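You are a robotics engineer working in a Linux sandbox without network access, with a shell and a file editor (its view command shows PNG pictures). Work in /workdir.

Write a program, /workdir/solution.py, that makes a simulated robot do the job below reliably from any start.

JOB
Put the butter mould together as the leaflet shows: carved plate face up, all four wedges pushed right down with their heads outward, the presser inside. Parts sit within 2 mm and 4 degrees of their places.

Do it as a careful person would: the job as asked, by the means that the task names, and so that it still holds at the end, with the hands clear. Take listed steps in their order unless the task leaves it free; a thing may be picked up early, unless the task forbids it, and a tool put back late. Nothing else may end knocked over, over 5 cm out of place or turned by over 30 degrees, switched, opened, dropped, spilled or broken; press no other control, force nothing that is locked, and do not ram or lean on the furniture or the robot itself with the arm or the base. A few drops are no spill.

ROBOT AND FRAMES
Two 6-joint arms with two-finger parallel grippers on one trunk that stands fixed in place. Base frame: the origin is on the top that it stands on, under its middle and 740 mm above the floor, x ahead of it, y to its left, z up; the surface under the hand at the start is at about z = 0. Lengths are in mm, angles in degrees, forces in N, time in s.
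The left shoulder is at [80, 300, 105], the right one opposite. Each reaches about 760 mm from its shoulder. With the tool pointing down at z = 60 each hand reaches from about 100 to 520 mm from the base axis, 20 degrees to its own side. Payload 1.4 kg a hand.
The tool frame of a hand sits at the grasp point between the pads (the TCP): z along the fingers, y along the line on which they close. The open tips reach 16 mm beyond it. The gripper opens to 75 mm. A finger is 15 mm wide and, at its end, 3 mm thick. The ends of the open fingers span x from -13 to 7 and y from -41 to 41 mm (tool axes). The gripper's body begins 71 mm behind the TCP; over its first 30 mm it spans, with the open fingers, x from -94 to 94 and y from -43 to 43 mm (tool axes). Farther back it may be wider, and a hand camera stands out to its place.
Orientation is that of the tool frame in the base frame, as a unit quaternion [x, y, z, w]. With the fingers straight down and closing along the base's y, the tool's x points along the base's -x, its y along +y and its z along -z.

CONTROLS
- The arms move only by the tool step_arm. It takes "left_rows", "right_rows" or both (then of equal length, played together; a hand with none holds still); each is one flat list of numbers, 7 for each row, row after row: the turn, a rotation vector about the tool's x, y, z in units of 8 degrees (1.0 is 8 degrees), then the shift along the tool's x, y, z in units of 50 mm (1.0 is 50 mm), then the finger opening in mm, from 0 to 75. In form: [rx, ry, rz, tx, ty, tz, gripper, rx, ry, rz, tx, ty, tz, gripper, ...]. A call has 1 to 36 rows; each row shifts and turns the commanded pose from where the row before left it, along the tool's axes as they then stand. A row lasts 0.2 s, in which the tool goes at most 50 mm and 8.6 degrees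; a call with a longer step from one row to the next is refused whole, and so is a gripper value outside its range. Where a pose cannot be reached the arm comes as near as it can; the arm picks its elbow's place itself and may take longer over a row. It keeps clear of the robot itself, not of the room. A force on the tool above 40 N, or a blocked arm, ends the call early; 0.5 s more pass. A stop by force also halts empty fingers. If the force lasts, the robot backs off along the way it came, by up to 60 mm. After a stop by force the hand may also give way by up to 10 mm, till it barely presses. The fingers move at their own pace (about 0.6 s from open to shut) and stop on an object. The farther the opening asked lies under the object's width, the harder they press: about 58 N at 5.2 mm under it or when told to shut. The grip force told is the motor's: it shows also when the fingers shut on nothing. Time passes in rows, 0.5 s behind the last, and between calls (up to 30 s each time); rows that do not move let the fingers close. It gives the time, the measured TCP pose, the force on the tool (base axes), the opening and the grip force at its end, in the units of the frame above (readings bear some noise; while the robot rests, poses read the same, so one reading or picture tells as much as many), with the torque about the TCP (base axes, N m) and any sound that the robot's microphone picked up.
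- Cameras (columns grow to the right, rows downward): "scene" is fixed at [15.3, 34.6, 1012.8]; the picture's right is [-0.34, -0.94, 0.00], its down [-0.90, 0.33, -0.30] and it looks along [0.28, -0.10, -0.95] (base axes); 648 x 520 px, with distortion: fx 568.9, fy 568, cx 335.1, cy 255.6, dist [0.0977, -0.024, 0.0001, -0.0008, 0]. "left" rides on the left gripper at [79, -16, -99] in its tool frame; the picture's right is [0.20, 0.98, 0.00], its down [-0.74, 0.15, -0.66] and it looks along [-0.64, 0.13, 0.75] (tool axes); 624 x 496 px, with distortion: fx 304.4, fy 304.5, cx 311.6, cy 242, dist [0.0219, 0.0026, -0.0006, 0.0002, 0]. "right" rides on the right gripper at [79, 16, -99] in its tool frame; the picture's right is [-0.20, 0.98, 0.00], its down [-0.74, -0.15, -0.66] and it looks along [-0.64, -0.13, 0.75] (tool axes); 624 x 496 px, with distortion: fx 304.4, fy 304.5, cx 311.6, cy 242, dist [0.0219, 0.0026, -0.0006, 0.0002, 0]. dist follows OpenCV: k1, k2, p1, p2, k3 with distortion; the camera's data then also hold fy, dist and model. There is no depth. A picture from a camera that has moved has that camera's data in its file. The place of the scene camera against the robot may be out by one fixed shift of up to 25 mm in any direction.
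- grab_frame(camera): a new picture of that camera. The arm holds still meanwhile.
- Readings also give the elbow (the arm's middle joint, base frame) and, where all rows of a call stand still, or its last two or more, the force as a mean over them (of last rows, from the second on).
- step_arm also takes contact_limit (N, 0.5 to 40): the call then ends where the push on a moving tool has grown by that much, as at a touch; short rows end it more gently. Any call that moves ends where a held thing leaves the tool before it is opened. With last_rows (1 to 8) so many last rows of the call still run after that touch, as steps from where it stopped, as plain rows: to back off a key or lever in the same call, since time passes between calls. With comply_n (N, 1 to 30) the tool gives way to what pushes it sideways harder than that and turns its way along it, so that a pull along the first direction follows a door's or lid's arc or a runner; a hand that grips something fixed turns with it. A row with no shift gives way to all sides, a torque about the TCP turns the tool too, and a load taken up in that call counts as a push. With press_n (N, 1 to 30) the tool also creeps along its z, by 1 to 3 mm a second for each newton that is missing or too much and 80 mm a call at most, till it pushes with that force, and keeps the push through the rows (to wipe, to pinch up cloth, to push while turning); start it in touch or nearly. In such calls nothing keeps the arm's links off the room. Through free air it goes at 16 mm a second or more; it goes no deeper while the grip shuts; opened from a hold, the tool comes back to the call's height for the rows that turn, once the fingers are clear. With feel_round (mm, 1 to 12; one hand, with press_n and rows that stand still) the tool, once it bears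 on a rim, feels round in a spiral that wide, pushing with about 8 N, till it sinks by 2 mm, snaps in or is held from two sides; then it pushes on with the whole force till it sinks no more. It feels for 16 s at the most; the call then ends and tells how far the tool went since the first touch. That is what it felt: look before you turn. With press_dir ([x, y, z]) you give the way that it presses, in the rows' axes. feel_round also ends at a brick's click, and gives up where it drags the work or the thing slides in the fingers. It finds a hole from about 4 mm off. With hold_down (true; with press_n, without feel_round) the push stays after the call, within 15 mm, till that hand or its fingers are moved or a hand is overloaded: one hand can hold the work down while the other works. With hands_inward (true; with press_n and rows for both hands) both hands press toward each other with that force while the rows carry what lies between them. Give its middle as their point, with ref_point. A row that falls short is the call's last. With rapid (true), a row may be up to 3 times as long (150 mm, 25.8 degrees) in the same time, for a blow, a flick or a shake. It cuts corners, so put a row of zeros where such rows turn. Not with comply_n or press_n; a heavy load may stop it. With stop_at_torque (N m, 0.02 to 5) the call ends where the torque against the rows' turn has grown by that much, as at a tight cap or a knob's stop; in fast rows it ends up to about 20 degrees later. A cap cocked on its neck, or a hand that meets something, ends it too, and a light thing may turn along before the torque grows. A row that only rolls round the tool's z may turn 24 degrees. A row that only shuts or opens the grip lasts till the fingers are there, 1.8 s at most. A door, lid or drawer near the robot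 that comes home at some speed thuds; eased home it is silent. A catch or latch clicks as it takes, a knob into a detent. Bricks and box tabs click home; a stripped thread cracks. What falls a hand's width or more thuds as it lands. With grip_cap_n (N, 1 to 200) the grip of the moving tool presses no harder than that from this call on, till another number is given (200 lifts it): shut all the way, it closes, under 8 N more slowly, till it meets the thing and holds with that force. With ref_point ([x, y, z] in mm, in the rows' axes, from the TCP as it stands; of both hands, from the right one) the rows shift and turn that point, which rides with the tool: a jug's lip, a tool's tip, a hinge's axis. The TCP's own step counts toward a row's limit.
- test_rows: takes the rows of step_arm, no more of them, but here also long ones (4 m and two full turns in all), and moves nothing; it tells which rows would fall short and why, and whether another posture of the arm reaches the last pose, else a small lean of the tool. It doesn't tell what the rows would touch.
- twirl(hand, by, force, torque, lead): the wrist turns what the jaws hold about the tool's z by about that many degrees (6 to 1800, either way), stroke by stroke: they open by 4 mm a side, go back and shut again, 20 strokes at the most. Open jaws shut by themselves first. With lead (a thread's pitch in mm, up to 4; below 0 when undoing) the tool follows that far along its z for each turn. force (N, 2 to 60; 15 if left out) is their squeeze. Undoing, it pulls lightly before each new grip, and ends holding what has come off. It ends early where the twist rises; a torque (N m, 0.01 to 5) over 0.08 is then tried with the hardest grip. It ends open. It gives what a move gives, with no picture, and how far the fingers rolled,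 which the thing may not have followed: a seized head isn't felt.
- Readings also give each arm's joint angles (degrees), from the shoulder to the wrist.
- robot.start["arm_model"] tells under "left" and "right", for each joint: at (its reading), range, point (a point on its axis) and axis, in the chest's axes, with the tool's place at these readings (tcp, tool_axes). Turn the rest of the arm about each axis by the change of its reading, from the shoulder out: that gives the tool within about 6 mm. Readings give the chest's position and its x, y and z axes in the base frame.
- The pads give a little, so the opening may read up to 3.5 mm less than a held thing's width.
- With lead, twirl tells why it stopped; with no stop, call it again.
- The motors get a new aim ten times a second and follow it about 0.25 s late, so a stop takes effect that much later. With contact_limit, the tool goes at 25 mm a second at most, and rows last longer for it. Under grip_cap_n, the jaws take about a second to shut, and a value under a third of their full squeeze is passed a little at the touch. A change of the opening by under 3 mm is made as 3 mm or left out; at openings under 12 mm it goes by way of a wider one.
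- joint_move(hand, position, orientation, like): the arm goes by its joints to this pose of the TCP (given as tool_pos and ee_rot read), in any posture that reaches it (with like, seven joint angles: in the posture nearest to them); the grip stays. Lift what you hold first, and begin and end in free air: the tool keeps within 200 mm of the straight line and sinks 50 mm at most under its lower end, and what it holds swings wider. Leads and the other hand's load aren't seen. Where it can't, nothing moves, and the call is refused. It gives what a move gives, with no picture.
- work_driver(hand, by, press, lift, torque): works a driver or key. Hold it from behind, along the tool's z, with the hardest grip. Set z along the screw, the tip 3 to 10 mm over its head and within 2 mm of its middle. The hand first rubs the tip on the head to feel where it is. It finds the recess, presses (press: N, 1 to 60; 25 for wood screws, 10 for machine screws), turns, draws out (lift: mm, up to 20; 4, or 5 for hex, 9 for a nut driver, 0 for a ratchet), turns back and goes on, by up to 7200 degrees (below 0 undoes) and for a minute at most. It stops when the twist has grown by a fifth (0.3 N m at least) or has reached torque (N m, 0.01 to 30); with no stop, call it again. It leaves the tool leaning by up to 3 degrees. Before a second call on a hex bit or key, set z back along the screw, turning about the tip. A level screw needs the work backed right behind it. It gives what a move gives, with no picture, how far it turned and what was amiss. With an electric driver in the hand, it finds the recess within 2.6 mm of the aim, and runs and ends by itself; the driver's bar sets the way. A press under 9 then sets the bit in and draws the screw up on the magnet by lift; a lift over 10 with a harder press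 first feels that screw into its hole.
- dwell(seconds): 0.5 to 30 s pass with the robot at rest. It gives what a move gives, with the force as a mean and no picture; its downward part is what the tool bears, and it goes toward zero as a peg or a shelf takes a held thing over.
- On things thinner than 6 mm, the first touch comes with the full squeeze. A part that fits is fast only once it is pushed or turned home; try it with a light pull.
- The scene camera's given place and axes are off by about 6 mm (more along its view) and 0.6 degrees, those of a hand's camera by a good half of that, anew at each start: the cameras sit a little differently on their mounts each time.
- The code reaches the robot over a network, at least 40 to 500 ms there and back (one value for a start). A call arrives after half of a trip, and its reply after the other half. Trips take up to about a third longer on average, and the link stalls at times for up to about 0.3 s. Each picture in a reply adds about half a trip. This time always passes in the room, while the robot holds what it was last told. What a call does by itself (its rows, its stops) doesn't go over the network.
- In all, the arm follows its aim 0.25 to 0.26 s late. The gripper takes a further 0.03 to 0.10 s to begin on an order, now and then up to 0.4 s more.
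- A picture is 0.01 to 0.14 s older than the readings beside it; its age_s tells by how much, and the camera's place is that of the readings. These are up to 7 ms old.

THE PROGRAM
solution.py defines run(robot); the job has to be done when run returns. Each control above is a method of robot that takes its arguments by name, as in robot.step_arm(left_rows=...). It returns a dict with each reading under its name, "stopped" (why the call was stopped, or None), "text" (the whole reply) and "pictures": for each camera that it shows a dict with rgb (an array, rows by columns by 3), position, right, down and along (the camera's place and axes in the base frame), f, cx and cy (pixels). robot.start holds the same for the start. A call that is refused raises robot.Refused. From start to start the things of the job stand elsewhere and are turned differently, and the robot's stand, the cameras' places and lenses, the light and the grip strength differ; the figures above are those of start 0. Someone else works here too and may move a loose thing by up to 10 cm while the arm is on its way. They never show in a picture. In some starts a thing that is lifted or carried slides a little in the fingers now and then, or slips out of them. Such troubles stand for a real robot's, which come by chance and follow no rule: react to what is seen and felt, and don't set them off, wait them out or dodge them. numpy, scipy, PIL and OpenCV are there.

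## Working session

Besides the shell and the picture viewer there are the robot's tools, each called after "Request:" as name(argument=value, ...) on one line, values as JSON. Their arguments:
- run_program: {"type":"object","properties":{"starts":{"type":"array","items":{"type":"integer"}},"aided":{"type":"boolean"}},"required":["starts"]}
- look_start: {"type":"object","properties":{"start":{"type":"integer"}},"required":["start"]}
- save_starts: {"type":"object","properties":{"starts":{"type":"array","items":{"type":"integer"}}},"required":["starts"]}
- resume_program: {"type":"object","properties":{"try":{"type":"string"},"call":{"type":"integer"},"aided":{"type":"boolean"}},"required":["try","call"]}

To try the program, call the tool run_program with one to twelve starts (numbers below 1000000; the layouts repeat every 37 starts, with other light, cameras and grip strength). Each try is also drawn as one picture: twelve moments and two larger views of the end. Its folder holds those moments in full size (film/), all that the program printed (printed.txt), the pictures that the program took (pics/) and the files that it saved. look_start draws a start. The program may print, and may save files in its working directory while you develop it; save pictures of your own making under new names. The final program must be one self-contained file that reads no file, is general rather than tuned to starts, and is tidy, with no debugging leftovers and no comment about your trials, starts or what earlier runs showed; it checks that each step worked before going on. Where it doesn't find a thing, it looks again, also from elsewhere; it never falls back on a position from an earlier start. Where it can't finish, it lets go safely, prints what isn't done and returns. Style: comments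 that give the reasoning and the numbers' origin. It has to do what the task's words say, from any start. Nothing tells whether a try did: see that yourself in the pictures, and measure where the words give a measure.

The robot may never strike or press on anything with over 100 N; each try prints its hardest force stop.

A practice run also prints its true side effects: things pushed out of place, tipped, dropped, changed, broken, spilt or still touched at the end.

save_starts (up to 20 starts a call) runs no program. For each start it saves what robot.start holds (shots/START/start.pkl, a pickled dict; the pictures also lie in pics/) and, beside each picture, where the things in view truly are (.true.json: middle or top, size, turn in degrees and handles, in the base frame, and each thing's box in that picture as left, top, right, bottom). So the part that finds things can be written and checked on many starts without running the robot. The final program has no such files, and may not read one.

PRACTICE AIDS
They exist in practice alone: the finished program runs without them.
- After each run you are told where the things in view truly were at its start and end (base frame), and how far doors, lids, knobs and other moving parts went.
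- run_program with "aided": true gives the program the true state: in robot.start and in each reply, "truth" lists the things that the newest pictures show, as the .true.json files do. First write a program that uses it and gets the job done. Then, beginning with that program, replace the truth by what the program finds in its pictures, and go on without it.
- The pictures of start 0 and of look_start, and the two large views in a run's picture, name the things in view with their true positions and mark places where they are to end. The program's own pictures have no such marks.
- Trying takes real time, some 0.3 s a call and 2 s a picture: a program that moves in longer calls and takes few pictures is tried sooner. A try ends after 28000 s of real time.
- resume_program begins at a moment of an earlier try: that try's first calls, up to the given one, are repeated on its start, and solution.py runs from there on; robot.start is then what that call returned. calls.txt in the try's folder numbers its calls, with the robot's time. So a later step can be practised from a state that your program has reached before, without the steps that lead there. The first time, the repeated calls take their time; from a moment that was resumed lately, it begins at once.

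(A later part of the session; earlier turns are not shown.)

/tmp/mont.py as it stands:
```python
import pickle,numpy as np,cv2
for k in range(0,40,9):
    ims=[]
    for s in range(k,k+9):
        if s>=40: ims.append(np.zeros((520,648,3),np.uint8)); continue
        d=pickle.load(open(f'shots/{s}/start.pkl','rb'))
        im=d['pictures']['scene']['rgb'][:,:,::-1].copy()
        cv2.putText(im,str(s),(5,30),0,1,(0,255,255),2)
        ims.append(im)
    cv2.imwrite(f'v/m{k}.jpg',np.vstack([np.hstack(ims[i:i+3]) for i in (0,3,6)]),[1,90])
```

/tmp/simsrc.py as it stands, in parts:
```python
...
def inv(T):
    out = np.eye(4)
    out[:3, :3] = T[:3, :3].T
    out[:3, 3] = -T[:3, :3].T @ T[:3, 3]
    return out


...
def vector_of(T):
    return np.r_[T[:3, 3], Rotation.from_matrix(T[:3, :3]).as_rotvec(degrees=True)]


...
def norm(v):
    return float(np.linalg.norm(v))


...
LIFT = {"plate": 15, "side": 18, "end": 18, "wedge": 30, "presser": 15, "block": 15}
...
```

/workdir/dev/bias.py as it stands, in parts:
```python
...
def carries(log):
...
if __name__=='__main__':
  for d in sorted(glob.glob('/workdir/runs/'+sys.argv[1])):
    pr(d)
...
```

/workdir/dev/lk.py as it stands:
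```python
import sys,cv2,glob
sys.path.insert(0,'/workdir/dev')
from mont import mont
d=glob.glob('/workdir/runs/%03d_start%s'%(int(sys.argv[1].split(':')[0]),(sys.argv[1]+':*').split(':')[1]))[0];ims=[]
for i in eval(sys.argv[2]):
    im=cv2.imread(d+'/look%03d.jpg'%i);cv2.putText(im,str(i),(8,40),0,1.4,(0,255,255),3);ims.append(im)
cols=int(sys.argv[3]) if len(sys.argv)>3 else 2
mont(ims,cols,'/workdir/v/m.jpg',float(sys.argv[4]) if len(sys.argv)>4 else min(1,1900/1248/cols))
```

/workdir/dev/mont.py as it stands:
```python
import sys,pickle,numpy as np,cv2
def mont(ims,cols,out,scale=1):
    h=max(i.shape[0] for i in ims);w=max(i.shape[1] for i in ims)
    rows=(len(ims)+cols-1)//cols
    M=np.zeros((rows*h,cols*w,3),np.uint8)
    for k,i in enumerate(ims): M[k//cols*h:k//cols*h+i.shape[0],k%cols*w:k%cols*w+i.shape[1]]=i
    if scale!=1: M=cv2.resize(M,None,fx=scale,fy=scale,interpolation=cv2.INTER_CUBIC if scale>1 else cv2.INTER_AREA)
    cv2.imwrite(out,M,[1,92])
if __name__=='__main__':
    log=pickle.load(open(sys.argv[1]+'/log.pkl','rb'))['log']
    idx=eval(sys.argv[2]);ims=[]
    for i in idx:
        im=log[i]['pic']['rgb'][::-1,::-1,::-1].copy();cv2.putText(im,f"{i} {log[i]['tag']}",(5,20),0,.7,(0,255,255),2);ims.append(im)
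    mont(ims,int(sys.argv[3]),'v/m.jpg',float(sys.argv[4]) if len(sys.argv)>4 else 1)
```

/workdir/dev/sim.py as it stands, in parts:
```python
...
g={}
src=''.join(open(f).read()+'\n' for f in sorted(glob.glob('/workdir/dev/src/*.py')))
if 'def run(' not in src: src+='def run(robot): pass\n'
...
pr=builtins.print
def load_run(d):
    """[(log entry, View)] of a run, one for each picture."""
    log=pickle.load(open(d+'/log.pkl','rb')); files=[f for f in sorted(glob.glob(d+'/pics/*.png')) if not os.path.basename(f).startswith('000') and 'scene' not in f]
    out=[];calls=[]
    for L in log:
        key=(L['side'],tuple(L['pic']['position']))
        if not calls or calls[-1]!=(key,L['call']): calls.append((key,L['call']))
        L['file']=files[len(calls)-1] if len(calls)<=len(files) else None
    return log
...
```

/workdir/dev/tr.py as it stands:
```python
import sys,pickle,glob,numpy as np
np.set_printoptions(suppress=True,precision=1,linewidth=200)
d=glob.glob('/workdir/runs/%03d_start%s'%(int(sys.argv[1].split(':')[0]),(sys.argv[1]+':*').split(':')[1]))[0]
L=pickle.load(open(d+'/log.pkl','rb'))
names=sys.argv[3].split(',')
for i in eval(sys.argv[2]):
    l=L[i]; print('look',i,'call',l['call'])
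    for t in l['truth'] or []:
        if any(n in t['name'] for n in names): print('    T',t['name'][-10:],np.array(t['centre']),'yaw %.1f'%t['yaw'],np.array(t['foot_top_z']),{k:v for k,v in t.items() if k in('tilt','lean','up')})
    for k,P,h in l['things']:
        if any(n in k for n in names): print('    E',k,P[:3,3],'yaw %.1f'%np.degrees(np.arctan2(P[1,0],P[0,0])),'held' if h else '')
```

Request:
run_program(starts=[3,4,6,7,8,11,12,13,14,15], aided=true)

```text
start 3: the program ran to its end; ended at 758 s after 378 calls; force stops 0; side effects: none; picture: runs/017_start3/film.png
truly, at the start (base frame, mm): mould board middle [302.0, 185.0, 12.0], turned 29.0 degrees; carved plate middle [238.0, -60.0, 6.0], turned 55.0 degrees; mould side middle [204.0, 462.0, 43.0], turned -79.0 degrees; arched mould end middle [306.0, 482.0, 46.0], turned 11.0 degrees; wedge middle [554.0, -71.0, 43.0], turned -108.0 degrees; wedge middle [542.0, -107.0, 43.0], turned -108.0 degrees; mould side middle [255.0, 472.0, 43.0], turned -79.0 degrees; arched mould end middle [357.0, 492.0, 46.0], turned 11.0 degrees; wedge middle [530.0, -143.0, 43.0], turned -108.0 degrees; wedge middle [519.0, -179.0, 43.0], turned -108.0 degrees; butter presser middle [393.0, -288.0, 42.0], turned 93.0 degrees; drying rack middle [280.0, 477.0, 10.0], turned 11.0 degrees; wedge block middle [537.0, -122.0, 15.0], turned -108.0 degrees
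truly, at the end (base frame, mm): mould board middle [302.0, 185.0, 12.0], turned 29.0 degrees; carved plate middle [302.0, 185.0, 22.0], turned -151.0 degrees; mould side middle [284.0, 217.0, 46.0], turned -151.0 degrees; arched mould end middle [233.0, 147.0, 54.0], turned -151.0 degrees; wedge middle [367.0, 262.0, 57.0], turned 29.0 degrees; wedge middle [403.0, 198.0, 57.0], turned 29.0 degrees; mould side middle [319.0, 152.0, 46.0], turned -151.0 degrees; arched mould end middle [370.0, 222.0, 54.0], turned -151.0 degrees; wedge middle [201.0, 171.0, 57.0], turned -151.0 degrees; wedge middle [236.0, 107.0, 57.0], turned -151.0 degrees; butter presser middle [302.0, 185.0, 69.0], turned -151.0 degrees; drying rack middle [281.0, 477.0, 10.0], turned 11.0 degrees
END c378 t758 real 832

start 4: the program ran to its end; ended at 673 s after 341 calls; force stops 0; side effects: none; picture: runs/017_start4/film.png
truly, at the start (base frame, mm): mould board middle [309.0, -60.0, 12.0], turned -29.0 degrees; carved plate middle [362.0, -331.0, 6.0], turned -110.0 degrees; mould side middle [289.0, 263.0, 43.0], turned -93.0 degrees; arched mould end middle [393.0, 256.0, 46.0], turned -3.0 degrees; wedge middle [457.0, -273.0, 43.0], turned -76.0 degrees; wedge middle [466.0, -310.0, 43.0], turned -76.0 degrees; mould side middle [341.0, 260.0, 43.0], turned -93.0 degrees; arched mould end middle [444.0, 253.0, 46.0], turned -3.0 degrees; wedge middle [475.0, -347.0, 43.0], turned -76.0 degrees; wedge middle [484.0, -384.0, 43.0], turned -76.0 degrees; butter presser middle [332.0, -494.0, 42.0], turned 171.0 degrees; drying rack middle [367.0, 258.0, 10.0], turned -3.0 degrees; wedge block middle [470.0, -325.0, 15.0], turned -76.0 degrees; butter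 mould leaflet middle [643.0, -90.0, 133.0], turned -91.0 degrees
truly, at the end (base frame, mm): mould board middle [309.0, -60.0, 12.0], turned -29.0 degrees; carved plate middle [309.0, -61.0, 22.0], turned 151.0 degrees; mould side middle [327.0, -28.0, 46.0], turned -29.0 degrees; wedge middle [244.0, 18.0, 57.0], turned 151.0 degrees; wedge middle [208.0, -47.0, 57.0], turned 151.0 degrees; mould side middle [291.0, -92.0, 46.0], turned -29.0 degrees; arched mould end middle [240.0, -23.0, 54.0], turned 151.0 degrees; wedge middle [374.0, -138.0, 57.0], turned -29.0 degrees; wedge middle [410.0, -74.0, 57.0], turned -29.0 degrees; butter presser middle [309.0, -59.0, 69.0], turned -29.0 degrees; drying rack middle [366.0, 258.0, 10.0], turned -3.0 degrees; wedge block middle [470.0, -325.0, 15.0], turned -77.0 degrees
END c341 t673 real 759

start 6: the program ran to its end; ended at 300 s after 145 calls; force stops 0; side effects: none; picture: runs/017_start6/film.png
truly, at the start (base frame, mm): mould board middle [462.0, -60.0, 12.0], turned 88.0 degrees; carved plate middle [224.0, -198.0, 6.0], turned -85.0 degrees; mould side middle [362.0, 243.0, 43.0], turned -108.0 degrees; arched mould end middle [461.0, 211.0, 46.0], turned -18.0 degrees; wedge middle [490.0, -297.0, 43.0], turned -126.0 degrees; wedge middle [468.0, -328.0, 43.0], turned -126.0 degrees; mould side middle [412.0, 227.0, 43.0], turned -108.0 degrees; arched mould end middle [510.0, 195.0, 46.0], turned -18.0 degrees; wedge middle [446.0, -359.0, 43.0], turned -126.0 degrees; wedge middle [424.0, -389.0, 43.0], turned -126.0 degrees; butter presser middle [194.0, -342.0, 42.0], turned -172.0 degrees; drying rack middle [436.0, 219.0, 10.0], turned -18.0 degrees; wedge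 block middle [459.0, -340.0, 15.0], turned -126.0 degrees; butter mould leaflet middle [679.0, 0.0, 133.0], turned -92.0 degrees
truly, at the end (base frame, mm): mould board middle [462.0, -60.0, 12.0], turned 88.0 degrees; carved plate middle [462.0, -60.0, 22.0], turned -92.0 degrees; mould side middle [498.0, -62.0, 46.0], turned -92.0 degrees; arched mould end middle [466.0, 17.0, 54.0], turned -92.0 degrees; wedge middle [490.0, -297.0, 43.0], turned -126.0 degrees; wedge middle [468.0, -328.0, 43.0], turned -126.0 degrees; mould side middle [425.0, -59.0, 46.0], turned 88.0 degrees; arched mould end middle [511.0, 195.0, 46.0], turned -18.0 degrees; wedge middle [446.0, -359.0, 43.0], turned -126.0 degrees; wedge middle [424.0, -389.0, 43.0], turned -126.0 degrees; butter presser middle [194.0, -342.0, 42.0], turned -172.0 degrees; wedge block middle [459.0, -340.0, 15.0], turned -126.0 degrees; drying rack middle [437.0, 219.0, 10.0], turned -18.0 degrees
FORGET c20 t64 plate [ 223.71 -199.54    0.  ] / SETBACK c20 t64 the plate is not where it was / Not done: no hand can move the end / END c145 t300 real 384

start 7: the program ran to its end; ended at 816 s after 416 calls; force stops 0; side effects: none; picture: runs/017_start7/film.png
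truly, at the start (base frame, mm): mould board middle [298.0, 170.0, 12.0], turned -142.0 degrees; carved plate middle [292.0, -83.0, 6.0], turned 62.0 degrees; mould side middle [243.0, 510.0, 43.0], turned -107.0 degrees; arched mould end middle [342.0, 480.0, 46.0], turned -17.0 degrees; wedge middle [458.0, -77.0, 43.0], turned -89.0 degrees; wedge middle [459.0, -115.0, 43.0], turned -89.0 degrees; mould side middle [293.0, 495.0, 43.0], turned -107.0 degrees; arched mould end middle [392.0, 464.0, 46.0], turned -17.0 degrees; wedge middle [459.0, -153.0, 43.0], turned -89.0 degrees; wedge middle [460.0, -191.0, 43.0], turned -89.0 degrees; butter presser middle [264.0, -331.0, 42.0], turned 163.0 degrees; drying rack middle [317.0, 487.0, 10.0], turned -17.0 degrees; wedge block middle [459.0, -131.0, 15.0], turned -89.0 degrees; butter mould leaflet middle [627.0, 93.0, 133.0], turned -97.0 degrees
truly, at the end (base frame, mm): mould board middle [298.0, 170.0, 12.0], turned -142.0 degrees; carved plate middle [298.0, 169.0, 22.0], turned -141.0 degrees; mould side middle [321.0, 141.0, 46.0], turned -141.0 degrees; arched mould end middle [236.0, 122.0, 54.0], turned -141.0 degrees; wedge middle [349.0, 258.0, 57.0], turned 38.0 degrees; wedge middle [200.0, 140.0, 57.0], turned -141.0 degrees; mould side middle [275.0, 199.0, 46.0], turned -142.0 degrees; arched mould end middle [359.0, 219.0, 54.0], turned -141.0 degrees; wedge middle [246.0, 82.0, 57.0], turned -141.0 degrees; wedge middle [395.0, 201.0, 57.0], turned 39.0 degrees; butter presser middle [298.0, 171.0, 69.0], turned -141.0 degrees; drying rack middle [317.0, 487.0, 10.0], turned -17.0 degrees
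FORGET c352 t686 presser [ 322.03 -219.61  126.14] / SETBACK c352 t686 the presser has slipped out of the fingers / END c416 t816 real 950

start 8: the program ran to its end; ended at 716 s after 414 calls; force stops 0; side effects: none; picture: runs/017_start8/film.png
truly, at the start (base frame, mm): mould board middle [415.0, 50.0, 12.0], turned -114.0 degrees; carved plate middle [215.0, -141.0, 6.0], turned -65.0 degrees; mould side middle [369.0, 402.0, 43.0], turned -121.0 degrees; arched mould end middle [458.0, 349.0, 46.0], turned -31.0 degrees; wedge middle [413.0, -172.0, 43.0], turned -71.0 degrees; wedge middle [425.0, -208.0, 43.0], turned -71.0 degrees; mould side middle [413.0, 376.0, 43.0], turned -121.0 degrees; arched mould end middle [503.0, 323.0, 46.0], turned -31.0 degrees; wedge middle [437.0, -244.0, 43.0], turned -71.0 degrees; wedge middle [449.0, -280.0, 43.0], turned -71.0 degrees; butter presser middle [325.0, -423.0, 42.0], turned -121.0 degrees; wedge block middle [430.0, -223.0, 15.0], turned -71.0 degrees; drying rack middle [436.0, 363.0, 10.0], turned -31.0 degrees; butter mould leaflet middle [668.0, -14.0, 133.0], turned -88.0 degrees
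truly, at the end (base frame, mm): mould board middle [415.0, 50.0, 12.0], turned -114.0 degrees; carved plate middle [416.0, 50.0, 22.0], turned -114.0 degrees; mould side middle [449.0, 35.0, 46.0], turned -114.0 degrees; arched mould end middle [447.0, 121.0, 54.0], turned -114.0 degrees; wedge middle [343.0, -21.0, 57.0], turned -114.0 degrees; wedge middle [488.0, 122.0, 57.0], turned 65.0 degrees; mould side middle [382.0, 65.0, 46.0], turned 66.0 degrees; arched mould end middle [384.0, -21.0, 54.0], turned -114.0 degrees; wedge middle [410.0, -51.0, 57.0], turned -114.0 degrees; wedge middle [421.0, 152.0, 57.0], turned 66.0 degrees; butter presser middle [416.0, 52.0, 69.0], turned -114.0 degrees; drying rack middle [436.0, 363.0, 10.0], turned -31.0 degrees; wedge block middle [434.0, -223.0, 15.0], turned -72.0 degrees
rub side 4 z 3.0 / FORGET c353 t609 presser [ 353.71 -371.22  123.68] / SETBACK c353 t609 the presser has slipped out of the fingers / END c414 t716 real 874

start 11: the program ran to its end; ended at 1086 s after 361 calls; force stops 0; side effects: none; picture: runs/017_start11/film.png
truly, at the start (base frame, mm): mould board middle [282.0, 167.0, 12.0], turned -4.0 degrees; carved plate middle [225.0, -64.0, 6.0], turned -124.0 degrees; mould side middle [221.0, 381.0, 43.0], turned -80.0 degrees; arched mould end middle [323.0, 400.0, 46.0], turned 10.0 degrees; wedge middle [419.0, -101.0, 43.0], turned -88.0 degrees; wedge middle [420.0, -138.0, 43.0], turned -88.0 degrees; mould side middle [272.0, 391.0, 43.0], turned -80.0 degrees; arched mould end middle [374.0, 409.0, 46.0], turned 10.0 degrees; wedge middle [422.0, -176.0, 43.0], turned -88.0 degrees; wedge middle [424.0, -214.0, 43.0], turned -88.0 degrees; butter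 presser middle [252.0, -345.0, 42.0], turned -177.0 degrees; drying rack middle [297.0, 395.0, 10.0], turned 10.0 degrees; wedge block middle [421.0, -154.0, 15.0], turned -88.0 degrees; butter mould leaflet middle [584.0, 26.0, 133.0], turned -91.0 degrees
truly, at the end (base frame, mm): mould board middle [282.0, 167.0, 12.0], turned -4.0 degrees; carved plate middle [282.0, 167.0, 22.0], turned -4.0 degrees; mould side middle [285.0, 204.0, 46.0], turned 176.0 degrees; arched mould end middle [317.0, 399.0, 47.0], turned 10.0 degrees; wedge middle [419.0, -101.0, 43.0], turned -88.0 degrees; wedge middle [420.0, -138.0, 43.0], turned -88.0 degrees; mould side middle [279.0, 131.0, 46.0], turned 176.0 degrees; arched mould end middle [353.0, 403.0, 44.0], turned 10.0 degrees; wedge middle [422.0, -176.0, 43.0], turned -88.0 degrees; wedge middle [424.0, -214.0, 43.0], turned -88.0 degrees; butter presser middle [252.0, -345.0, 42.0], turned -177.0 degrees; drying rack middle [298.0, 396.0, 10.0], turned 10.0 degrees; wedge block middle [421.0, -154.0, 15.0], turned -88.0 degrees
e end is not where it was / FORGET c239 t667 rack [286.48 397.28   0.  ] / SETBACK c239 t667 the end is not where it was / FORGET c272 t775 end [ 763.37 -180.89    0.  ] / FORGET c331 t972 rack [286.3 397.2   0. ] / FORGET c345 t1020 rack [285.75 397.78   0.  ] / Not done: the end is nowhere to be seen / END c361 t1086 real 1013

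start 12: the program ran to its end; ended at 781 s after 436 calls; force stops 0; side effects: none; picture: runs/017_start12/film.png
truly, at the start (base frame, mm): mould board middle [369.0, 207.0, 12.0], turned 158.0 degrees; carved plate middle [335.0, -5.0, 6.0], turned -100.0 degrees; mould side middle [220.0, 579.0, 43.0], turned -120.0 degrees; arched mould end middle [310.0, 528.0, 46.0], turned -30.0 degrees; wedge middle [492.0, 30.0, 43.0], turned -88.0 degrees; wedge middle [494.0, -8.0, 43.0], turned -88.0 degrees; mould side middle [265.0, 553.0, 43.0], turned -120.0 degrees; arched mould end middle [355.0, 502.0, 46.0], turned -30.0 degrees; wedge middle [496.0, -46.0, 43.0], turned -88.0 degrees; wedge middle [497.0, -84.0, 43.0], turned -88.0 degrees; butter presser middle [326.0, -168.0, 42.0], turned -3.0 degrees; butter mould leaflet middle [678.0, 257.0, 133.0], turned -91.0 degrees; drying rack middle [287.0, 540.0, 10.0], turned -30.0 degrees; wedge block middle [495.0, -23.0, 15.0], turned -88.0 degrees
truly, at the end (base frame, mm): mould board middle [369.0, 207.0, 12.0], turned 158.0 degrees; carved plate middle [369.0, 206.0, 22.0], turned -22.0 degrees; mould side middle [355.0, 173.0, 46.0], turned 158.0 degrees; arched mould end middle [296.0, 236.0, 54.0], turned -22.0 degrees; wedge middle [267.0, 209.0, 57.0], turned 158.0 degrees; wedge middle [295.0, 277.0, 57.0], turned 158.0 degrees; mould side middle [383.0, 241.0, 46.0], turned 158.0 degrees; arched mould end middle [440.0, 177.0, 54.0], turned 158.0 degrees; wedge middle [443.0, 137.0, 57.0], turned -23.0 degrees; wedge middle [471.0, 205.0, 57.0], turned -22.0 degrees; butter presser middle [370.0, 207.0, 69.0], turned -22.0 degrees; drying rack middle [287.0, 540.0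, 10.0], turned -30.0 degrees
rub side 4 z 5.2 / rub wedge 4 z 36.7 / rub wedge 7 z 38.0 / rub wedge 10 z 38.0 / rub wedge 13 z 37.7 / END c436 t781 real 906

start 13: the program ran to its end; ended at 854 s after 416 calls; force stops 0; side effects: none; picture: runs/017_start13/film.png
truly, at the start (base frame, mm): mould board middle [296.0, 118.0, 12.0], turned -11.0 degrees; carved plate middle [352.0, -127.0, 6.0], turned -73.0 degrees; mould side middle [157.0, 458.0, 43.0], turned -108.0 degrees; arched mould end middle [256.0, 427.0, 46.0], turned -18.0 degrees; wedge middle [499.0, -45.0, 43.0], turned -66.0 degrees; wedge middle [515.0, -80.0, 43.0], turned -66.0 degrees; mould side middle [206.0, 442.0, 43.0], turned -108.0 degrees; arched mould end middle [306.0, 411.0, 46.0], turned -18.0 degrees; wedge middle [531.0, -115.0, 43.0], turned -66.0 degrees; wedge middle [547.0, -149.0, 43.0], turned -66.0 degrees; butter presser middle [352.0, -357.0, 42.0], turned -175.0 degrees; drying rack middle [231.0, 435.0, 10.0], turned -18.0 degrees; wedge block middle [522.0, -94.0, 15.0], turned -66.0 degrees
truly, at the end (base frame, mm): mould board middle [296.0, 118.0, 12.0], turned -11.0 degrees; mould side middle [303.0, 154.0, 46.0], turned 169.0 degrees; arched mould end middle [220.0, 132.0, 54.0], turned 169.0 degrees; wedge middle [196.0, 99.0, 57.0], turned 169.0 degrees; wedge middle [382.0, 64.0, 57.0], turned -11.0 degrees; mould side middle [289.0, 81.0, 46.0], turned 169.0 degrees; arched mould end middle [373.0, 103.0, 54.0], turned 169.0 degrees; wedge middle [397.0, 136.0, 57.0], turned -10.0 degrees; wedge middle [210.0, 171.0, 57.0], turned 169.0 degrees; butter presser middle [297.0, 119.0, 69.0], turned 169.0 degrees; drying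 rack middle [231.0, 435.0, 10.0], turned -18.0 degrees
END c416 t854 real 977

start 14: the program ran to its end; ended at 747 s after 435 calls; force stops 0; side effects: none; picture: runs/017_start14/film.png
truly, at the start (base frame, mm): mould board middle [362.0, -19.0, 12.0], turned -22.0 degrees; carved plate middle [219.0, -227.0, 6.0], turned 25.0 degrees; mould side middle [241.0, 326.0, 43.0], turned -118.0 degrees; arched mould end middle [333.0, 277.0, 46.0], turned -28.0 degrees; wedge middle [507.0, -280.0, 43.0], turned -79.0 degrees; wedge middle [514.0, -317.0, 43.0], turned -79.0 degrees; mould side middle [287.0, 301.0, 43.0], turned -118.0 degrees; arched mould end middle [379.0, 252.0, 46.0], turned -28.0 degrees; wedge middle [522.0, -354.0, 43.0], turned -79.0 degrees; wedge middle [529.0, -392.0, 43.0], turned -79.0 degrees; butter presser middle [352.0, -441.0, 42.0], turned -154.0 degrees; drying rack middle [310.0, 289.0, 10.0], turned -28.0 degrees; wedge block middle [517.0, -332.0, 15.0], turned -79.0 degrees; butter mould leaflet middle [663.0, 30.0, 133.0], turned -88.0 degrees
truly, at the end (base frame, mm): mould board middle [362.0, -19.0, 12.0], turned -22.0 degrees; carved plate middle [363.0, -19.0, 22.0], turned 158.0 degrees; mould side middle [348.0, -53.0, 46.0], turned 158.0 degrees; arched mould end middle [290.0, 11.0, 54.0], turned 158.0 degrees; wedge middle [288.0, 51.0, 57.0], turned 158.0 degrees; wedge middle [260.0, -17.0, 57.0], turned 157.0 degrees; mould side middle [376.0, 15.0, 46.0], turned 158.0 degrees; arched mould end middle [434.0, -48.0, 54.0], turned -22.0 degrees; wedge middle [435.0, -89.0, 57.0], turned -22.0 degrees; wedge middle [464.0, -21.0, 57.0], turned -22.0 degrees; butter presser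 middle [363.0, -18.0, 69.0], turned -22.0 degrees; drying rack middle [310.0, 289.0, 10.0], turned -28.0 degrees; wedge block middle [522.0, -332.0, 15.0], turned -79.0 degrees
rub plate 4 z 8.1 / rub plate 7 z 8.5 / END c435 t747 real 882

start 15: the program ran to its end; ended at 643 s after 367 calls; force stops 0; side effects: none; picture: runs/017_start15/film.png
truly, at the start (base frame, mm): mould board middle [337.0, -77.0, 12.0], turned -96.0 degrees; carved plate middle [299.0, -353.0, 6.0], turned 159.0 degrees; mould side middle [328.0, 262.0, 43.0], turned -108.0 degrees; arched mould end middle [427.0, 229.0, 46.0], turned -18.0 degrees; wedge middle [476.0, -318.0, 43.0], turned -87.0 degrees; wedge middle [478.0, -356.0, 43.0], turned -87.0 degrees; mould side middle [378.0, 246.0, 43.0], turned -108.0 degrees; arched mould end middle [477.0, 213.0, 46.0], turned -18.0 degrees; wedge middle [480.0, -394.0, 43.0], turned -87.0 degrees; wedge middle [482.0, -432.0, 43.0], turned -87.0 degrees; butter presser middle [289.0, -562.0, 42.0], turned 107.0 degrees; drying rack middle [402.0, 237.0, 10.0], turned -18.0 degrees; wedge block middle [479.0, -371.0, 15.0], turned -87.0 degrees; butter mould leaflet middle [651.0, -53.0, 133.0], turned -82.0 degrees
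truly, at the end (base frame, mm): mould board middle [337.0, -77.0, 12.0], turned -96.0 degrees; carved plate middle [337.0, -77.0, 22.0], turned -96.0 degrees; mould side middle [301.0, -73.0, 46.0], turned 84.0 degrees; arched mould end middle [329.0, -154.0, 54.0], turned -96.0 degrees; wedge middle [364.0, -175.0, 57.0], turned -96.0 degrees; wedge middle [290.0, -167.0, 57.0], turned -96.0 degrees; mould side middle [374.0, -80.0, 46.0], turned 84.0 degrees; arched mould end middle [345.0, 1.0, 54.0], turned -96.0 degrees; wedge middle [310.0, 22.0, 57.0], turned 84.0 degrees; wedge middle [384.0, 14.0, 57.0], turned 84.0 degrees; butter presser middle [338.0, -76.0, 69.0], turned -96.0 degrees; drying rack middle [402.0, 237.0, 10.0], turned -18.0 degrees; wedge block middle [483.0, -371.0, 15.0], turned -88.0 degrees
rub side 4 z 4.9 / FORGET c325 t568 presser [ 273.56 -566.22    0.  ] / SETBACK c325 t568 the presser is not where it was / END c367 t642 real 753
```

```bash
cd /workdir; for s in 7 8; do echo == $s; grep -v "^   places" runs/017_start$s/debug.txt | grep -B8 -A14 "FORGET" | cut -c1-150; done; echo == 11;  grep -v "^   places" runs/017_start11/debug.txt | sed -n '/PLAN.* end/,$p' | head -40 | cut -c1-170
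```

```text
== 7
  look 123 r call 343 (0.4s) boa 112/0.71 sid 79/0.84 sid 36/0.64 end 82/0.73 end 82/0.88 wed 14/0.64 wed 33/0.67 wed 13/0.38 pre 84/0.90 blo 83/0.93
  look 124 r call 345 (0.2s) boa 102/0.69 sid 71/0.75 sid 24/0.62 end 80/0.76 end 78/0.85 wed 9/0.78 wed 35/0.77 wed 10/0.90 pre 147/0.90 blo 83/0.89
  look 125 r call 347 (0.3s) boa 83/0.70 sid 46/0.74 sid 14/0.36 end 83/0.76 end 78/0.82 wed 9/0.78 wed 30/0.67 wed 14/0.93 pre 197/0.89 blo 76/0.86
  grasped gap 26.0 err [ 0.54  0.    0.61  0.    0.12 -0.  ]
  look 126 r call 351 (0.7s) boa 90/0.69 sid 64/0.80 sid 17/0.88 end 88/0.80 end 70/0.83 wed 10/0.90 wed 37/0.68 wed 13/1.00 blo 85/0.87 | pre 186/0.8
  lifted c351 t682 err [ 1.46 -0.03  0.33 -0.06 -0.06  0.31]
   STOPPED 352 stopped in row 8 (right hand): the held thing left the tool; the commanded pose is now the measured one
   SOUND 352 heard thud
FORGET c352 t686 presser [ 322.03 -219.61  126.14]
SETBACK c352 t686 the presser has slipped out of the fingers
  look 127 r call 358 (0.0s) 
   carved 0.03
   carved 0.03
  IDENT 128 r call 358 (0.5s) REJ pre 196/0.67 | REJ pre 194/0.70
  look 129 r call 360 (0.0s) blo 91/0.98
  look 130 r call 362 (0.0s) REJ blo 8/1.00
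   carved 0.08
   carved 0.08
  IDENT 131 r call 362 (0.7s) pre 206/0.92 | REJ pre 207/0.91
PLAN c362 t710 presser right lean 40 width 28 from [ 291.24 -289.63    0.  ] to board [ 0.  0. 27.] cost 5.6
  look 132 r call 364 (0.3s) boa 135/0.82 sid 55/0.93 sid 3/0.00 end 3/0.67 end 85/0.92 wed 9/0.78 wed 15/0.67 pre 100/0.93 blo 35/0.89
  look 133 r call 366 (0.3s) boa 110/0.74 sid 41/0.73 end 83/0.87 wed 3/1.00 wed 17/0.71 pre 142/0.85 blo 21/0.81
  look 134 r call 368 (0.3s) boa 92/0.71 sid 31/0.61 end 80/0.88 wed 12/1.00 pre 182/0.84 blo 7/1.00
== 8
PLAN c341 t587 presser right lean 35 width 28 from [ 345.35 -415.41    0.  ] to board [ 0.  0. 27.] cost 4.7
  look 123 r call 344 (0.3s) boa 40/0.90 pla 3/1.00 sid 40/0.78 end 18/0.83 end 74/0.80 wed 10/0.80 wed 50/0.80 pre 105/0.92 blo 79/0.84
  look 124 r call 346 (0.2s) boa 30/0.80 pla 3/1.00 sid 37/0.68 end 12/0.83 end 66/0.86 wed 8/1.00 wed 48/0.79 pre 153/0.90 blo 67/0.91
  look 125 r call 348 (0.3s) boa 19/0.63 sid 29/0.72 end 7/0.86 end 61/0.92 wed 1/1.00 wed 38/0.84 pre 201/0.90 blo 58/0.93
  grasped gap 26.1 err [ 1.45  0.    1.11  0.   -0.11 -0.  ]
  look 126 r call 352 (0.5s) boa 23/0.74 sid 32/0.75 end 10/0.90 end 63/0.94 wed 3/1.00 wed 47/0.77 blo 66/0.91 | pre 187/0.90 | REJ pre 188/0.89 | RE
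  lifted c352 t606 err [ 1.72 -0.08  0.52 -0.29 -0.26  0.14]
   STOPPED 353 stopped in row 6 (right hand): the held thing left the tool; the commanded pose is now the measured one
FORGET c353 t609 presser [ 353.71 -371.22  123.68]
SETBACK c353 t609 the presser has slipped out of the fingers
  look 127 r call 359 (0.0s) 
   carved 0.04
   carved 0.04
  IDENT 128 r call 359 (0.5s) REJ pre 217/0.90 | pre 218/0.90
PLAN c359 t620 presser right lean 35 width 28 from [ 346.26 -411.28    0.  ] to board [ 0.  0. 27.] cost 4.7
  look 129 r call 361 (0.3s) boa 41/0.88 pla 2/1.00 sid 43/0.79 end 25/0.84 end 88/0.84 wed 8/0.88 wed 49/0.82 pre 110/0.89 blo 88/0.84
  look 130 r call 363 (0.3s) boa 29/0.83 sid 37/0.78 end 17/1.00 end 70/0.83 wed 9/0.89 wed 48/0.79 pre 148/0.89 blo 71/0.90
  look 131 r call 365 (0.3s) boa 20/0.70 sid 35/0.89 end 13/0.85 end 68/0.87 wed 8/1.00 wed 45/0.78 pre 195/0.91 blo 66/0.86
  grasped gap 26.1 err [ 1.87  0.    0.49 -0.    0.34 -0.  ]
  look 132 r call 369 (0.4s) boa 22/0.82 sid 34/0.88 end 15/0.93 end 68/0.87 wed 6/1.00 wed 44/0.82 blo 70/0.84 | pre 187/0.88 | REJ pre 185/0.87 | RE
  lifted c369 t636 err [ 2.91 -0.15 -0.32 -0.35  0.41  0.71]
  look 133 r call 371 (0.7s) boa 32/0.41 pla 66/0.88 sid 74/0.91 sid 105/0.75 end 140/0.91 end 32/1.00 wed 20/0.90 wed 11/0.64 wed 22/0.77 rac 277/0.8
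  sized up c371 t642 140
== 11
PLAN c90 t195 end left lean 0 width 14 from [362.57 411.21   8.11] to board [77.  0. 16.] cost 1.2
  look 35 l call 92 (0.9s) REJ boa 214/0.66 sid 83/0.80 sid 25/0.96 end 205/0.88 end 179/0.82 rac 670/0.86 | end 202/0.88 end 176/0.82 rac 668/0.86 | boa 214/0.66 sid 83/
  look 36 l call 94 (1.1s) REJ boa 175/0.69 sid 35/0.71 sid 10/1.00 end 223/0.87 end 194/0.78 rac 690/0.86 | end 221/0.87 end 194/0.78 rac 691/0.87 | boa 175/0.68 sid 35/
  look 37 l call 96 (0.7s) REJ boa 106/0.70 sid 7/0.86 end 184/0.87 end 218/0.78 rac 628/0.84 | end 186/0.88 end 218/0.77 rac 630/0.85 | boa 107/0.68 sid 7/0.86 | REJ boa
  grasped gap 13.4 err [-0.17  0.    1.01  0.   -0.05  0.  ]
  look 38 l call 100 (1.3s) REJ boa 150/0.69 sid 16/0.94 end 198/0.88 rac 670/0.86 | end 199/0.89 rac 668/0.86 | boa 150/0.69 sid 16/0.94 | REJ boa 150/0.69 sid 16/0.94 |
  lifted c100 t215 err [ 0.23 -0.14 10.52  0.49  0.04  0.19]
  sized up c100 t215 614
   STOPPED 101 stopped in row 7 (left hand): the held thing left the tool; the commanded pose is now the measured one
FORGET c101 t219 end [356.4  336.77 128.63]
SETBACK c101 t219 the end has slipped out of the fingers
FORGET c107 t233 rack [285.62 396.91   0.  ]
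  look 39 l call 107 (0.6s) REJ boa 256/0.88 pla 90/0.97 sid 246/0.90 sid 116/0.92 end 140/0.14 rac 457/0.39 | boa 256/0.90 pla 90/0.97 sid 245/0.90 sid 116/0.91 | REJ en
  look 40 l call 109 (0.1s) boa 128/0.95 pla 30/0.70 sid 152/0.82
  IDENT 41 l call 109 (2.0s) REJ end 161/0.20 rac 656/0.80 | REJ end 145/0.28 rac 727/0.62 | REJ end 165/0.15 rac 695/0.21 | REJ end 195/0.32 | REJ end 196/0.30 | REJ end
  look 42 l call 111 (0.2s) boa 228/0.76 pla 97/0.95 sid 265/0.88 sid 157/0.89
  look 43 l call 113 (0.1s) boa 123/0.98 pla 31/0.81 sid 155/0.81
  IDENT 44 l call 113 (1.9s) REJ end 157/0.19 rac 650/0.80 | REJ end 136/0.29 rac 717/0.63 | REJ end 161/0.24 rac 713/0.21 | REJ end 205/0.31 | REJ end 194/0.33 | REJ end
  look 45 r call 116 (0.1s) wed 12/0.83 blo 71/0.80 pre 104/0.87
  look 46 r call 118 (0.1s) boa 124/0.98 sid 70/0.86 wed 24/0.96 blo 40/0.97 pre 50/1.00
  look 47 l call 121 (0.1s) boa 217/0.87 sid 87/0.91 sid 14/0.64
  look 48 l call 123 (0.2s) boa 120/0.95 pla 33/0.79 sid 147/0.79
  IDENT 49 l call 123 (1.5s) REJ end 168/0.17 rac 652/0.82 | REJ end 139/0.32 rac 721/0.66 | REJ end 159/0.21 rac 700/0.17 | REJ end 195/0.29 | REJ end 192/0.27 | REJ end
  look 50 r call 126 (0.0s) pre 201/0.92
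  look 51 l call 129 (0.1s) boa 153/0.82 pla 116/0.76 sid 185/0.89 sid 169/0.83
  look 52 r call 132 (0.1s) wed 33/1.00 wed 24/0.75 wed 18/0.89 wed 21/0.81 blo 120/1.00 pre 141/0.96
  look 53 r call 134 (0.1s) wed 37/1.00 wed 29/0.93 wed 27/1.00 wed 22/1.00 blo 133/0.99 pre 28/1.00
  IDENT 54 r call 134 (0.7s) 
  look 55 r call 136 (1.2s) REJ boa 243/0.99 pla 64/0.81 sid 149/0.92 sid 261/0.92 blo 36/0.69 | boa 242/0.99 pla 64/0.81 sid 148/0.94 sid 258/0.91 pre 2/0.00 | blo 33/0.
  look 56 l call 139 (0.0s) boa 97/0.73
  look 57 l call 141 (0.0s) 
  IDENT 58 l call 141 (1.8s) end 174/0.23 rac 780/0.85 | REJ end 159/0.16 rac 865/0.67 | REJ end 168/0.21 rac 697/0.18 | REJ end 211/0.44 | REJ end 214/0.31 | REJ end 154
  look 59 r call 144 (0.1s) wed 2/1.00 wed 46/0.93 wed 42/0.93 blo 108/1.00 pre 165/0.82
  look 60 l call 148 (0.4s) REJ boa 68/0.53 pla 19/0.58 sid 51/0.88 sid 43/0.86 | REJ  | boa 68/0.53 pla 19/0.58 sid 51/0.88 sid 43/0.86 | REJ boa 69/0.57 pla 18/0.56 sid
  look 61 r call 152 (0.1s) boa 43/0.95 wed 104/0.94 wed 120/0.97 wed 61/0.95 blo 40/1.00
  IDENT 62 r call 152 (0.7s) REJ end 177/0.24 | REJ end 180/0.26 | REJ end 148/0.27 | REJ end 148/0.32
  look 63 l call 155 (0.1s) boa 47/0.87 end 162/0.22 rac 709/0.84
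  look 64 l call 157 (0.0s) 
  IDENT 65 l call 157 (0.7s) REJ end 209/0.29 | REJ end 166/0.36 | REJ end 221/0.28 | REJ end 172/0.36
  look 66 l call 159 (0.0s) 
```

```bash
cd /workdir; python3 dev/lk.py 017:11 "[38,39,41,58]" 2 0.85; python3 dev/tr.py 017:11 "[38,41]" end,rack | grep -v " E "
```

```text
look 38 call 100
    T  mould end [323. 400.  46.] yaw 10.0 [ 8. 84.] {'tilt': 0}
    T  mould end [374. 409.  50.] yaw 10.0 [12. 88.] {'tilt': 0}
    T rying rack [297. 395.  10.] yaw 10.0 [ 0. 20.] {'tilt': 0}
look 41 call 109
    T  mould end [317. 399.  47.] yaw 10.0 [ 8. 85.] {'tilt': 11}
    T  mould end [353. 403.  44.] yaw 10.0 [12. 75.] {'tilt': 46}
    T rying rack [298. 396.  10.] yaw 10.0 [ 0. 20.] {'tilt': 0}
```

View /workdir/v/m.jpg

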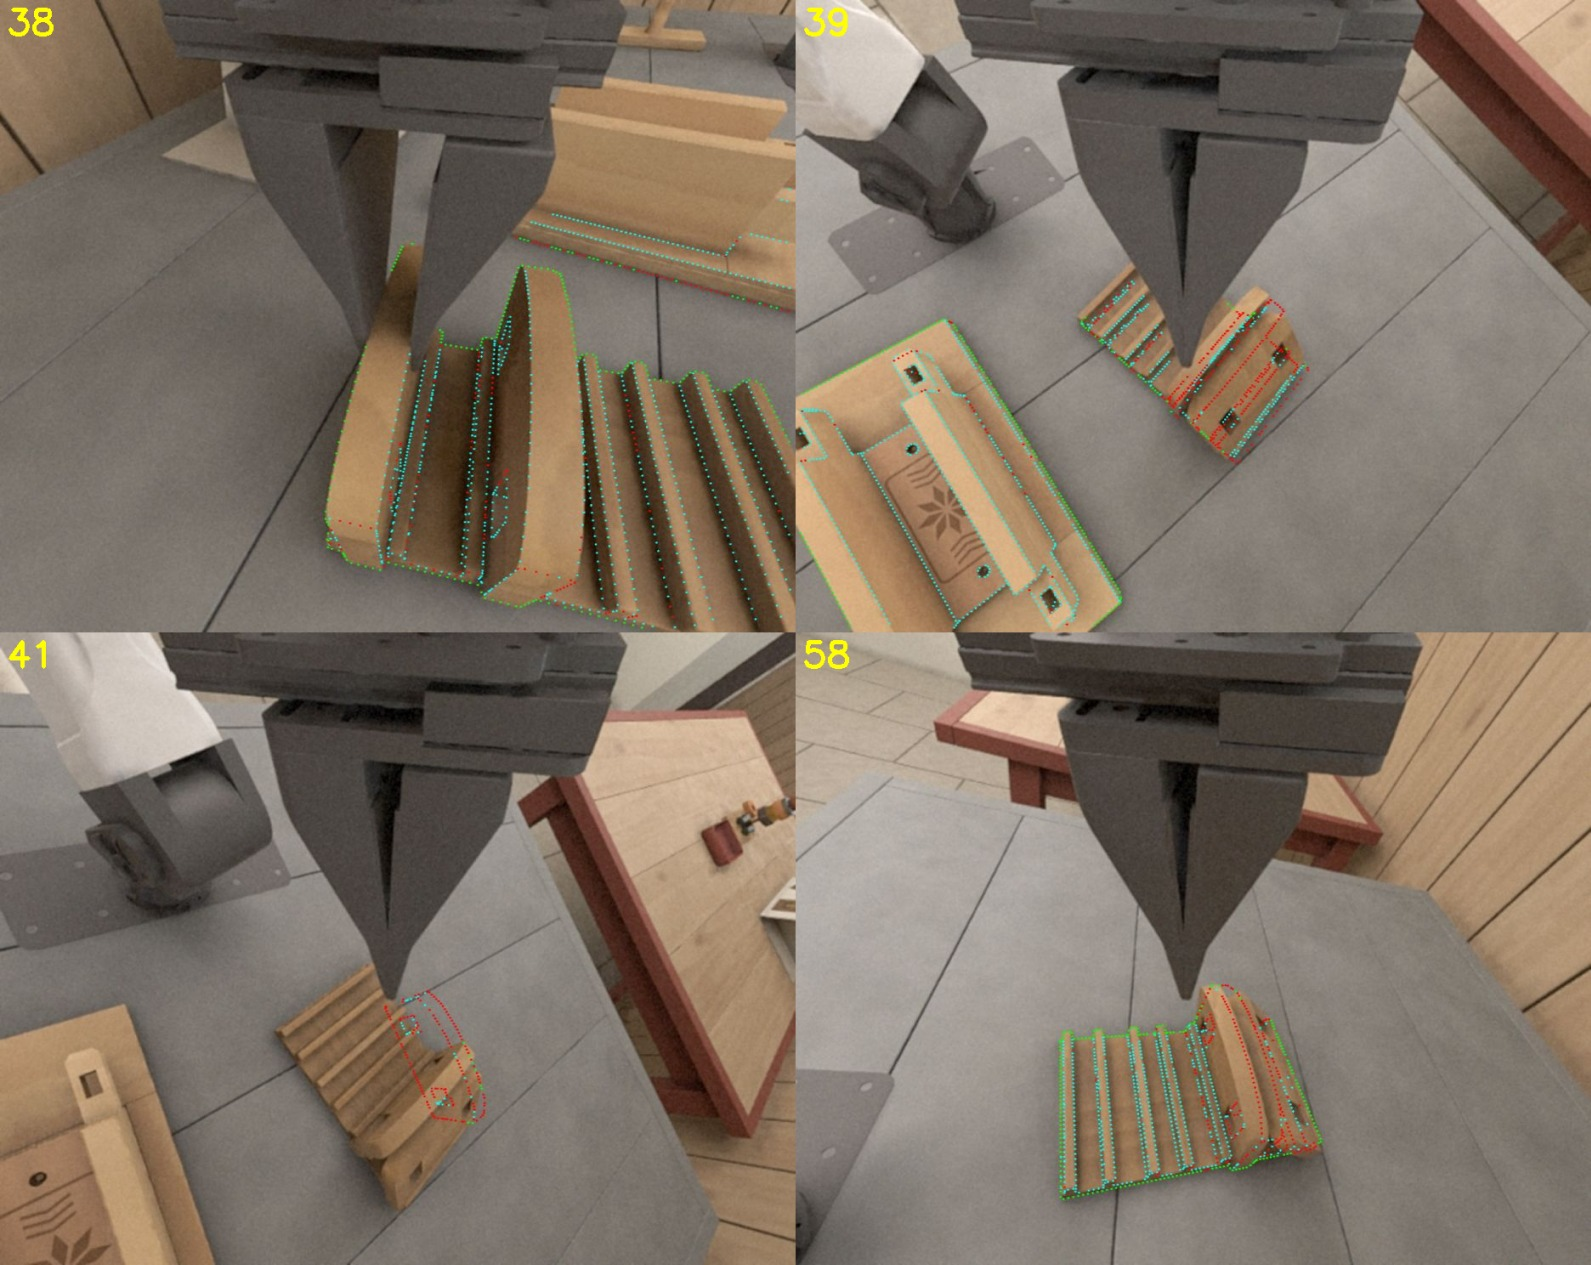

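```bash
cd /workdir; cat > dev/slides.py <<'E'
import sys; sys.path.insert(0,'/workdir/dev')
from sim import *
from bias import carries
for d in sorted(glob.glob('/workdir/runs/'+sys.argv[1])):
    try: log=pickle.load(open(d+'/log.pkl','rb'))
    except: continue
    out=[];n=0
    for c in carries(log):
        P=[inv(L['camera']@inv(L['mount']))@T for L,k,T in c]; n+=1
        for i,(a,b) in enumerate(zip(P,P[1:])):
            v=vector_of(b@inv(a))
            if norm(v[:3])>2.2 or norm(v[3:])>2.5: out.append('%s n%d #%d %s'%(c[0][1],c[i+1][0]['n'],i+1,v.round(0).astype(int).tolist()))
    import re
    txt=open(d+'/debug.txt').read().split('\n'); kind=None
    for l in txt:
        if l.startswith('PLAN'): kind=l.split()[3]
        if 'grasped' in l: g=np.array(l[l.index('[')+1:l.index(']')].split(),float)
        if 'lifted' in l:
            v=np.array(l[l.index('[')+1:l.index(']')].split(),float)-g
            if norm(v[:3])>2.2 or norm(v[3:])>2.5: out.append('%s LIFT %s'%(kind,v.round(0).astype(int).tolist()))
        if 'left the tool' in l and 'STOPPED' in l: out.append('DROP '+kind)
    pr(d[-11:],n,'carries:',' | '.join(out))
E
python3 dev/slides.py "01[2-7]_*"
```

```text
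Traceback (most recent call last):
  File "/workdir/dev/slides.py", line 14, in <module>
    txt=open(d+'/debug.txt').read().split('\n'); kind=None
        ~~~~^^^^^^^^^^^^^^^^
FileNotFoundError: [Errno 2] No such file or directory: '/workdir/runs/012_start0/debug.txt'
```

```bash
cd /workdir; sed -i "s/^    try: log=pickle.load(open(d+'\/log.pkl','rb'))/    try: log=pickle.load(open(d+'\/log.pkl','rb')); open(d+'\/debug.txt')/" dev/slides.py; python3 dev/slides.py "01[2-7]_*" | cut -c1-330
```

```text
013_start11 0 carries: 
013_start12 0 carries: 
013_start13 0 carries: 
/013_start2 0 carries: 
/013_start3 0 carries: 
/013_start5 0 carries: 
/013_start6 0 carries: 
/013_start8 0 carries: 
/014_start0 2 carries: 
/014_start2 3 carries: side LIFT [0, 0, -4, -1, 0, 0]
/015_start0 10 carries: 
/015_start2 10 carries: 
/015_start4 0 carries: 
/015_start9 4 carries: 
016_start10 10 carries: 
/016_start2 10 carries: 
/016_start3 4 carries: end n42 #2 [0, 0, 3, 0, 1, 0] | end n82 #42 [4, 129, 59, 30, -24, -81] | end n83 #43 [1, 2, -4, -1, 0, 0] | end n84 #44 [129, -46, -31, -28, 25, 81] | end n85 #45 [80, 260, 244, 28, -23, -60] | end n87 #47 [272, -144, -54, 12, 50, -88] | end n88 #48 [351, -559, -132, 14, -13, 151] | end n89 #49 [68, 305, 2
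/016_start4 1 carries: DROP plate
/016_start5 10 carries: 
/016_start9 12 carries: 
017_start11 4 carries: side n23 #1 [0, 0, 3, 0, 1, 0] | end LIFT [0, 0, 10, 0, 0, 0] | DROP end
017_start12 13 carries: side n28 #2 [0, 0, 3, 0, 1, 0] | end n58 #1 [1, 0, 3, 0, 0, 0] | end n66 #2 [5, 0, 4, 0, 0, 0] | block n150 #1 [1, 0, 2, 0, -1, 0]
017_start13 12 carries: wedge n70 #1 [-2, 0, -1, 0, 0, 0] | wedge n108 #1 [0, 0, -3, 0, -1, 0]
017_start14 13 carries: end n60 #2 [2, 0, 2, 0, -1, 0] | end LIFT [-2, 0, -1, 0, 0, 0]
017_start15 10 carries: 
/017_start3 12 carries: block n82 #1 [2, 0, 5, 1, -1, 0] | wedge n97 #1 [-2, 0, -1, 0, -2, 0]
/017_start4 10 carries: end n40 #1 [0, 0, 5, 0, 0, 0]
/017_start6 4 carries: side n27 #1 [2, 0, 4, 0, 2, 0]
/017_start7 13 carries: side n40 #2 [0, 0, 3, 0, 1, 0] | end n47 #1 [1, 0, 3, 0, 0, 0] | end n60 #1 [1, 0, 3, -1, 0, 0] | block n96 #1 [0, 0, 2, 0, -1, 0] | presser n136 #1 [1, 0, -1, 0, -4, 0] | block n145 #1 [0, 0, 5, 0, -2, 0] | DROP presser
/017_start8 13 carries: DROP presser
```

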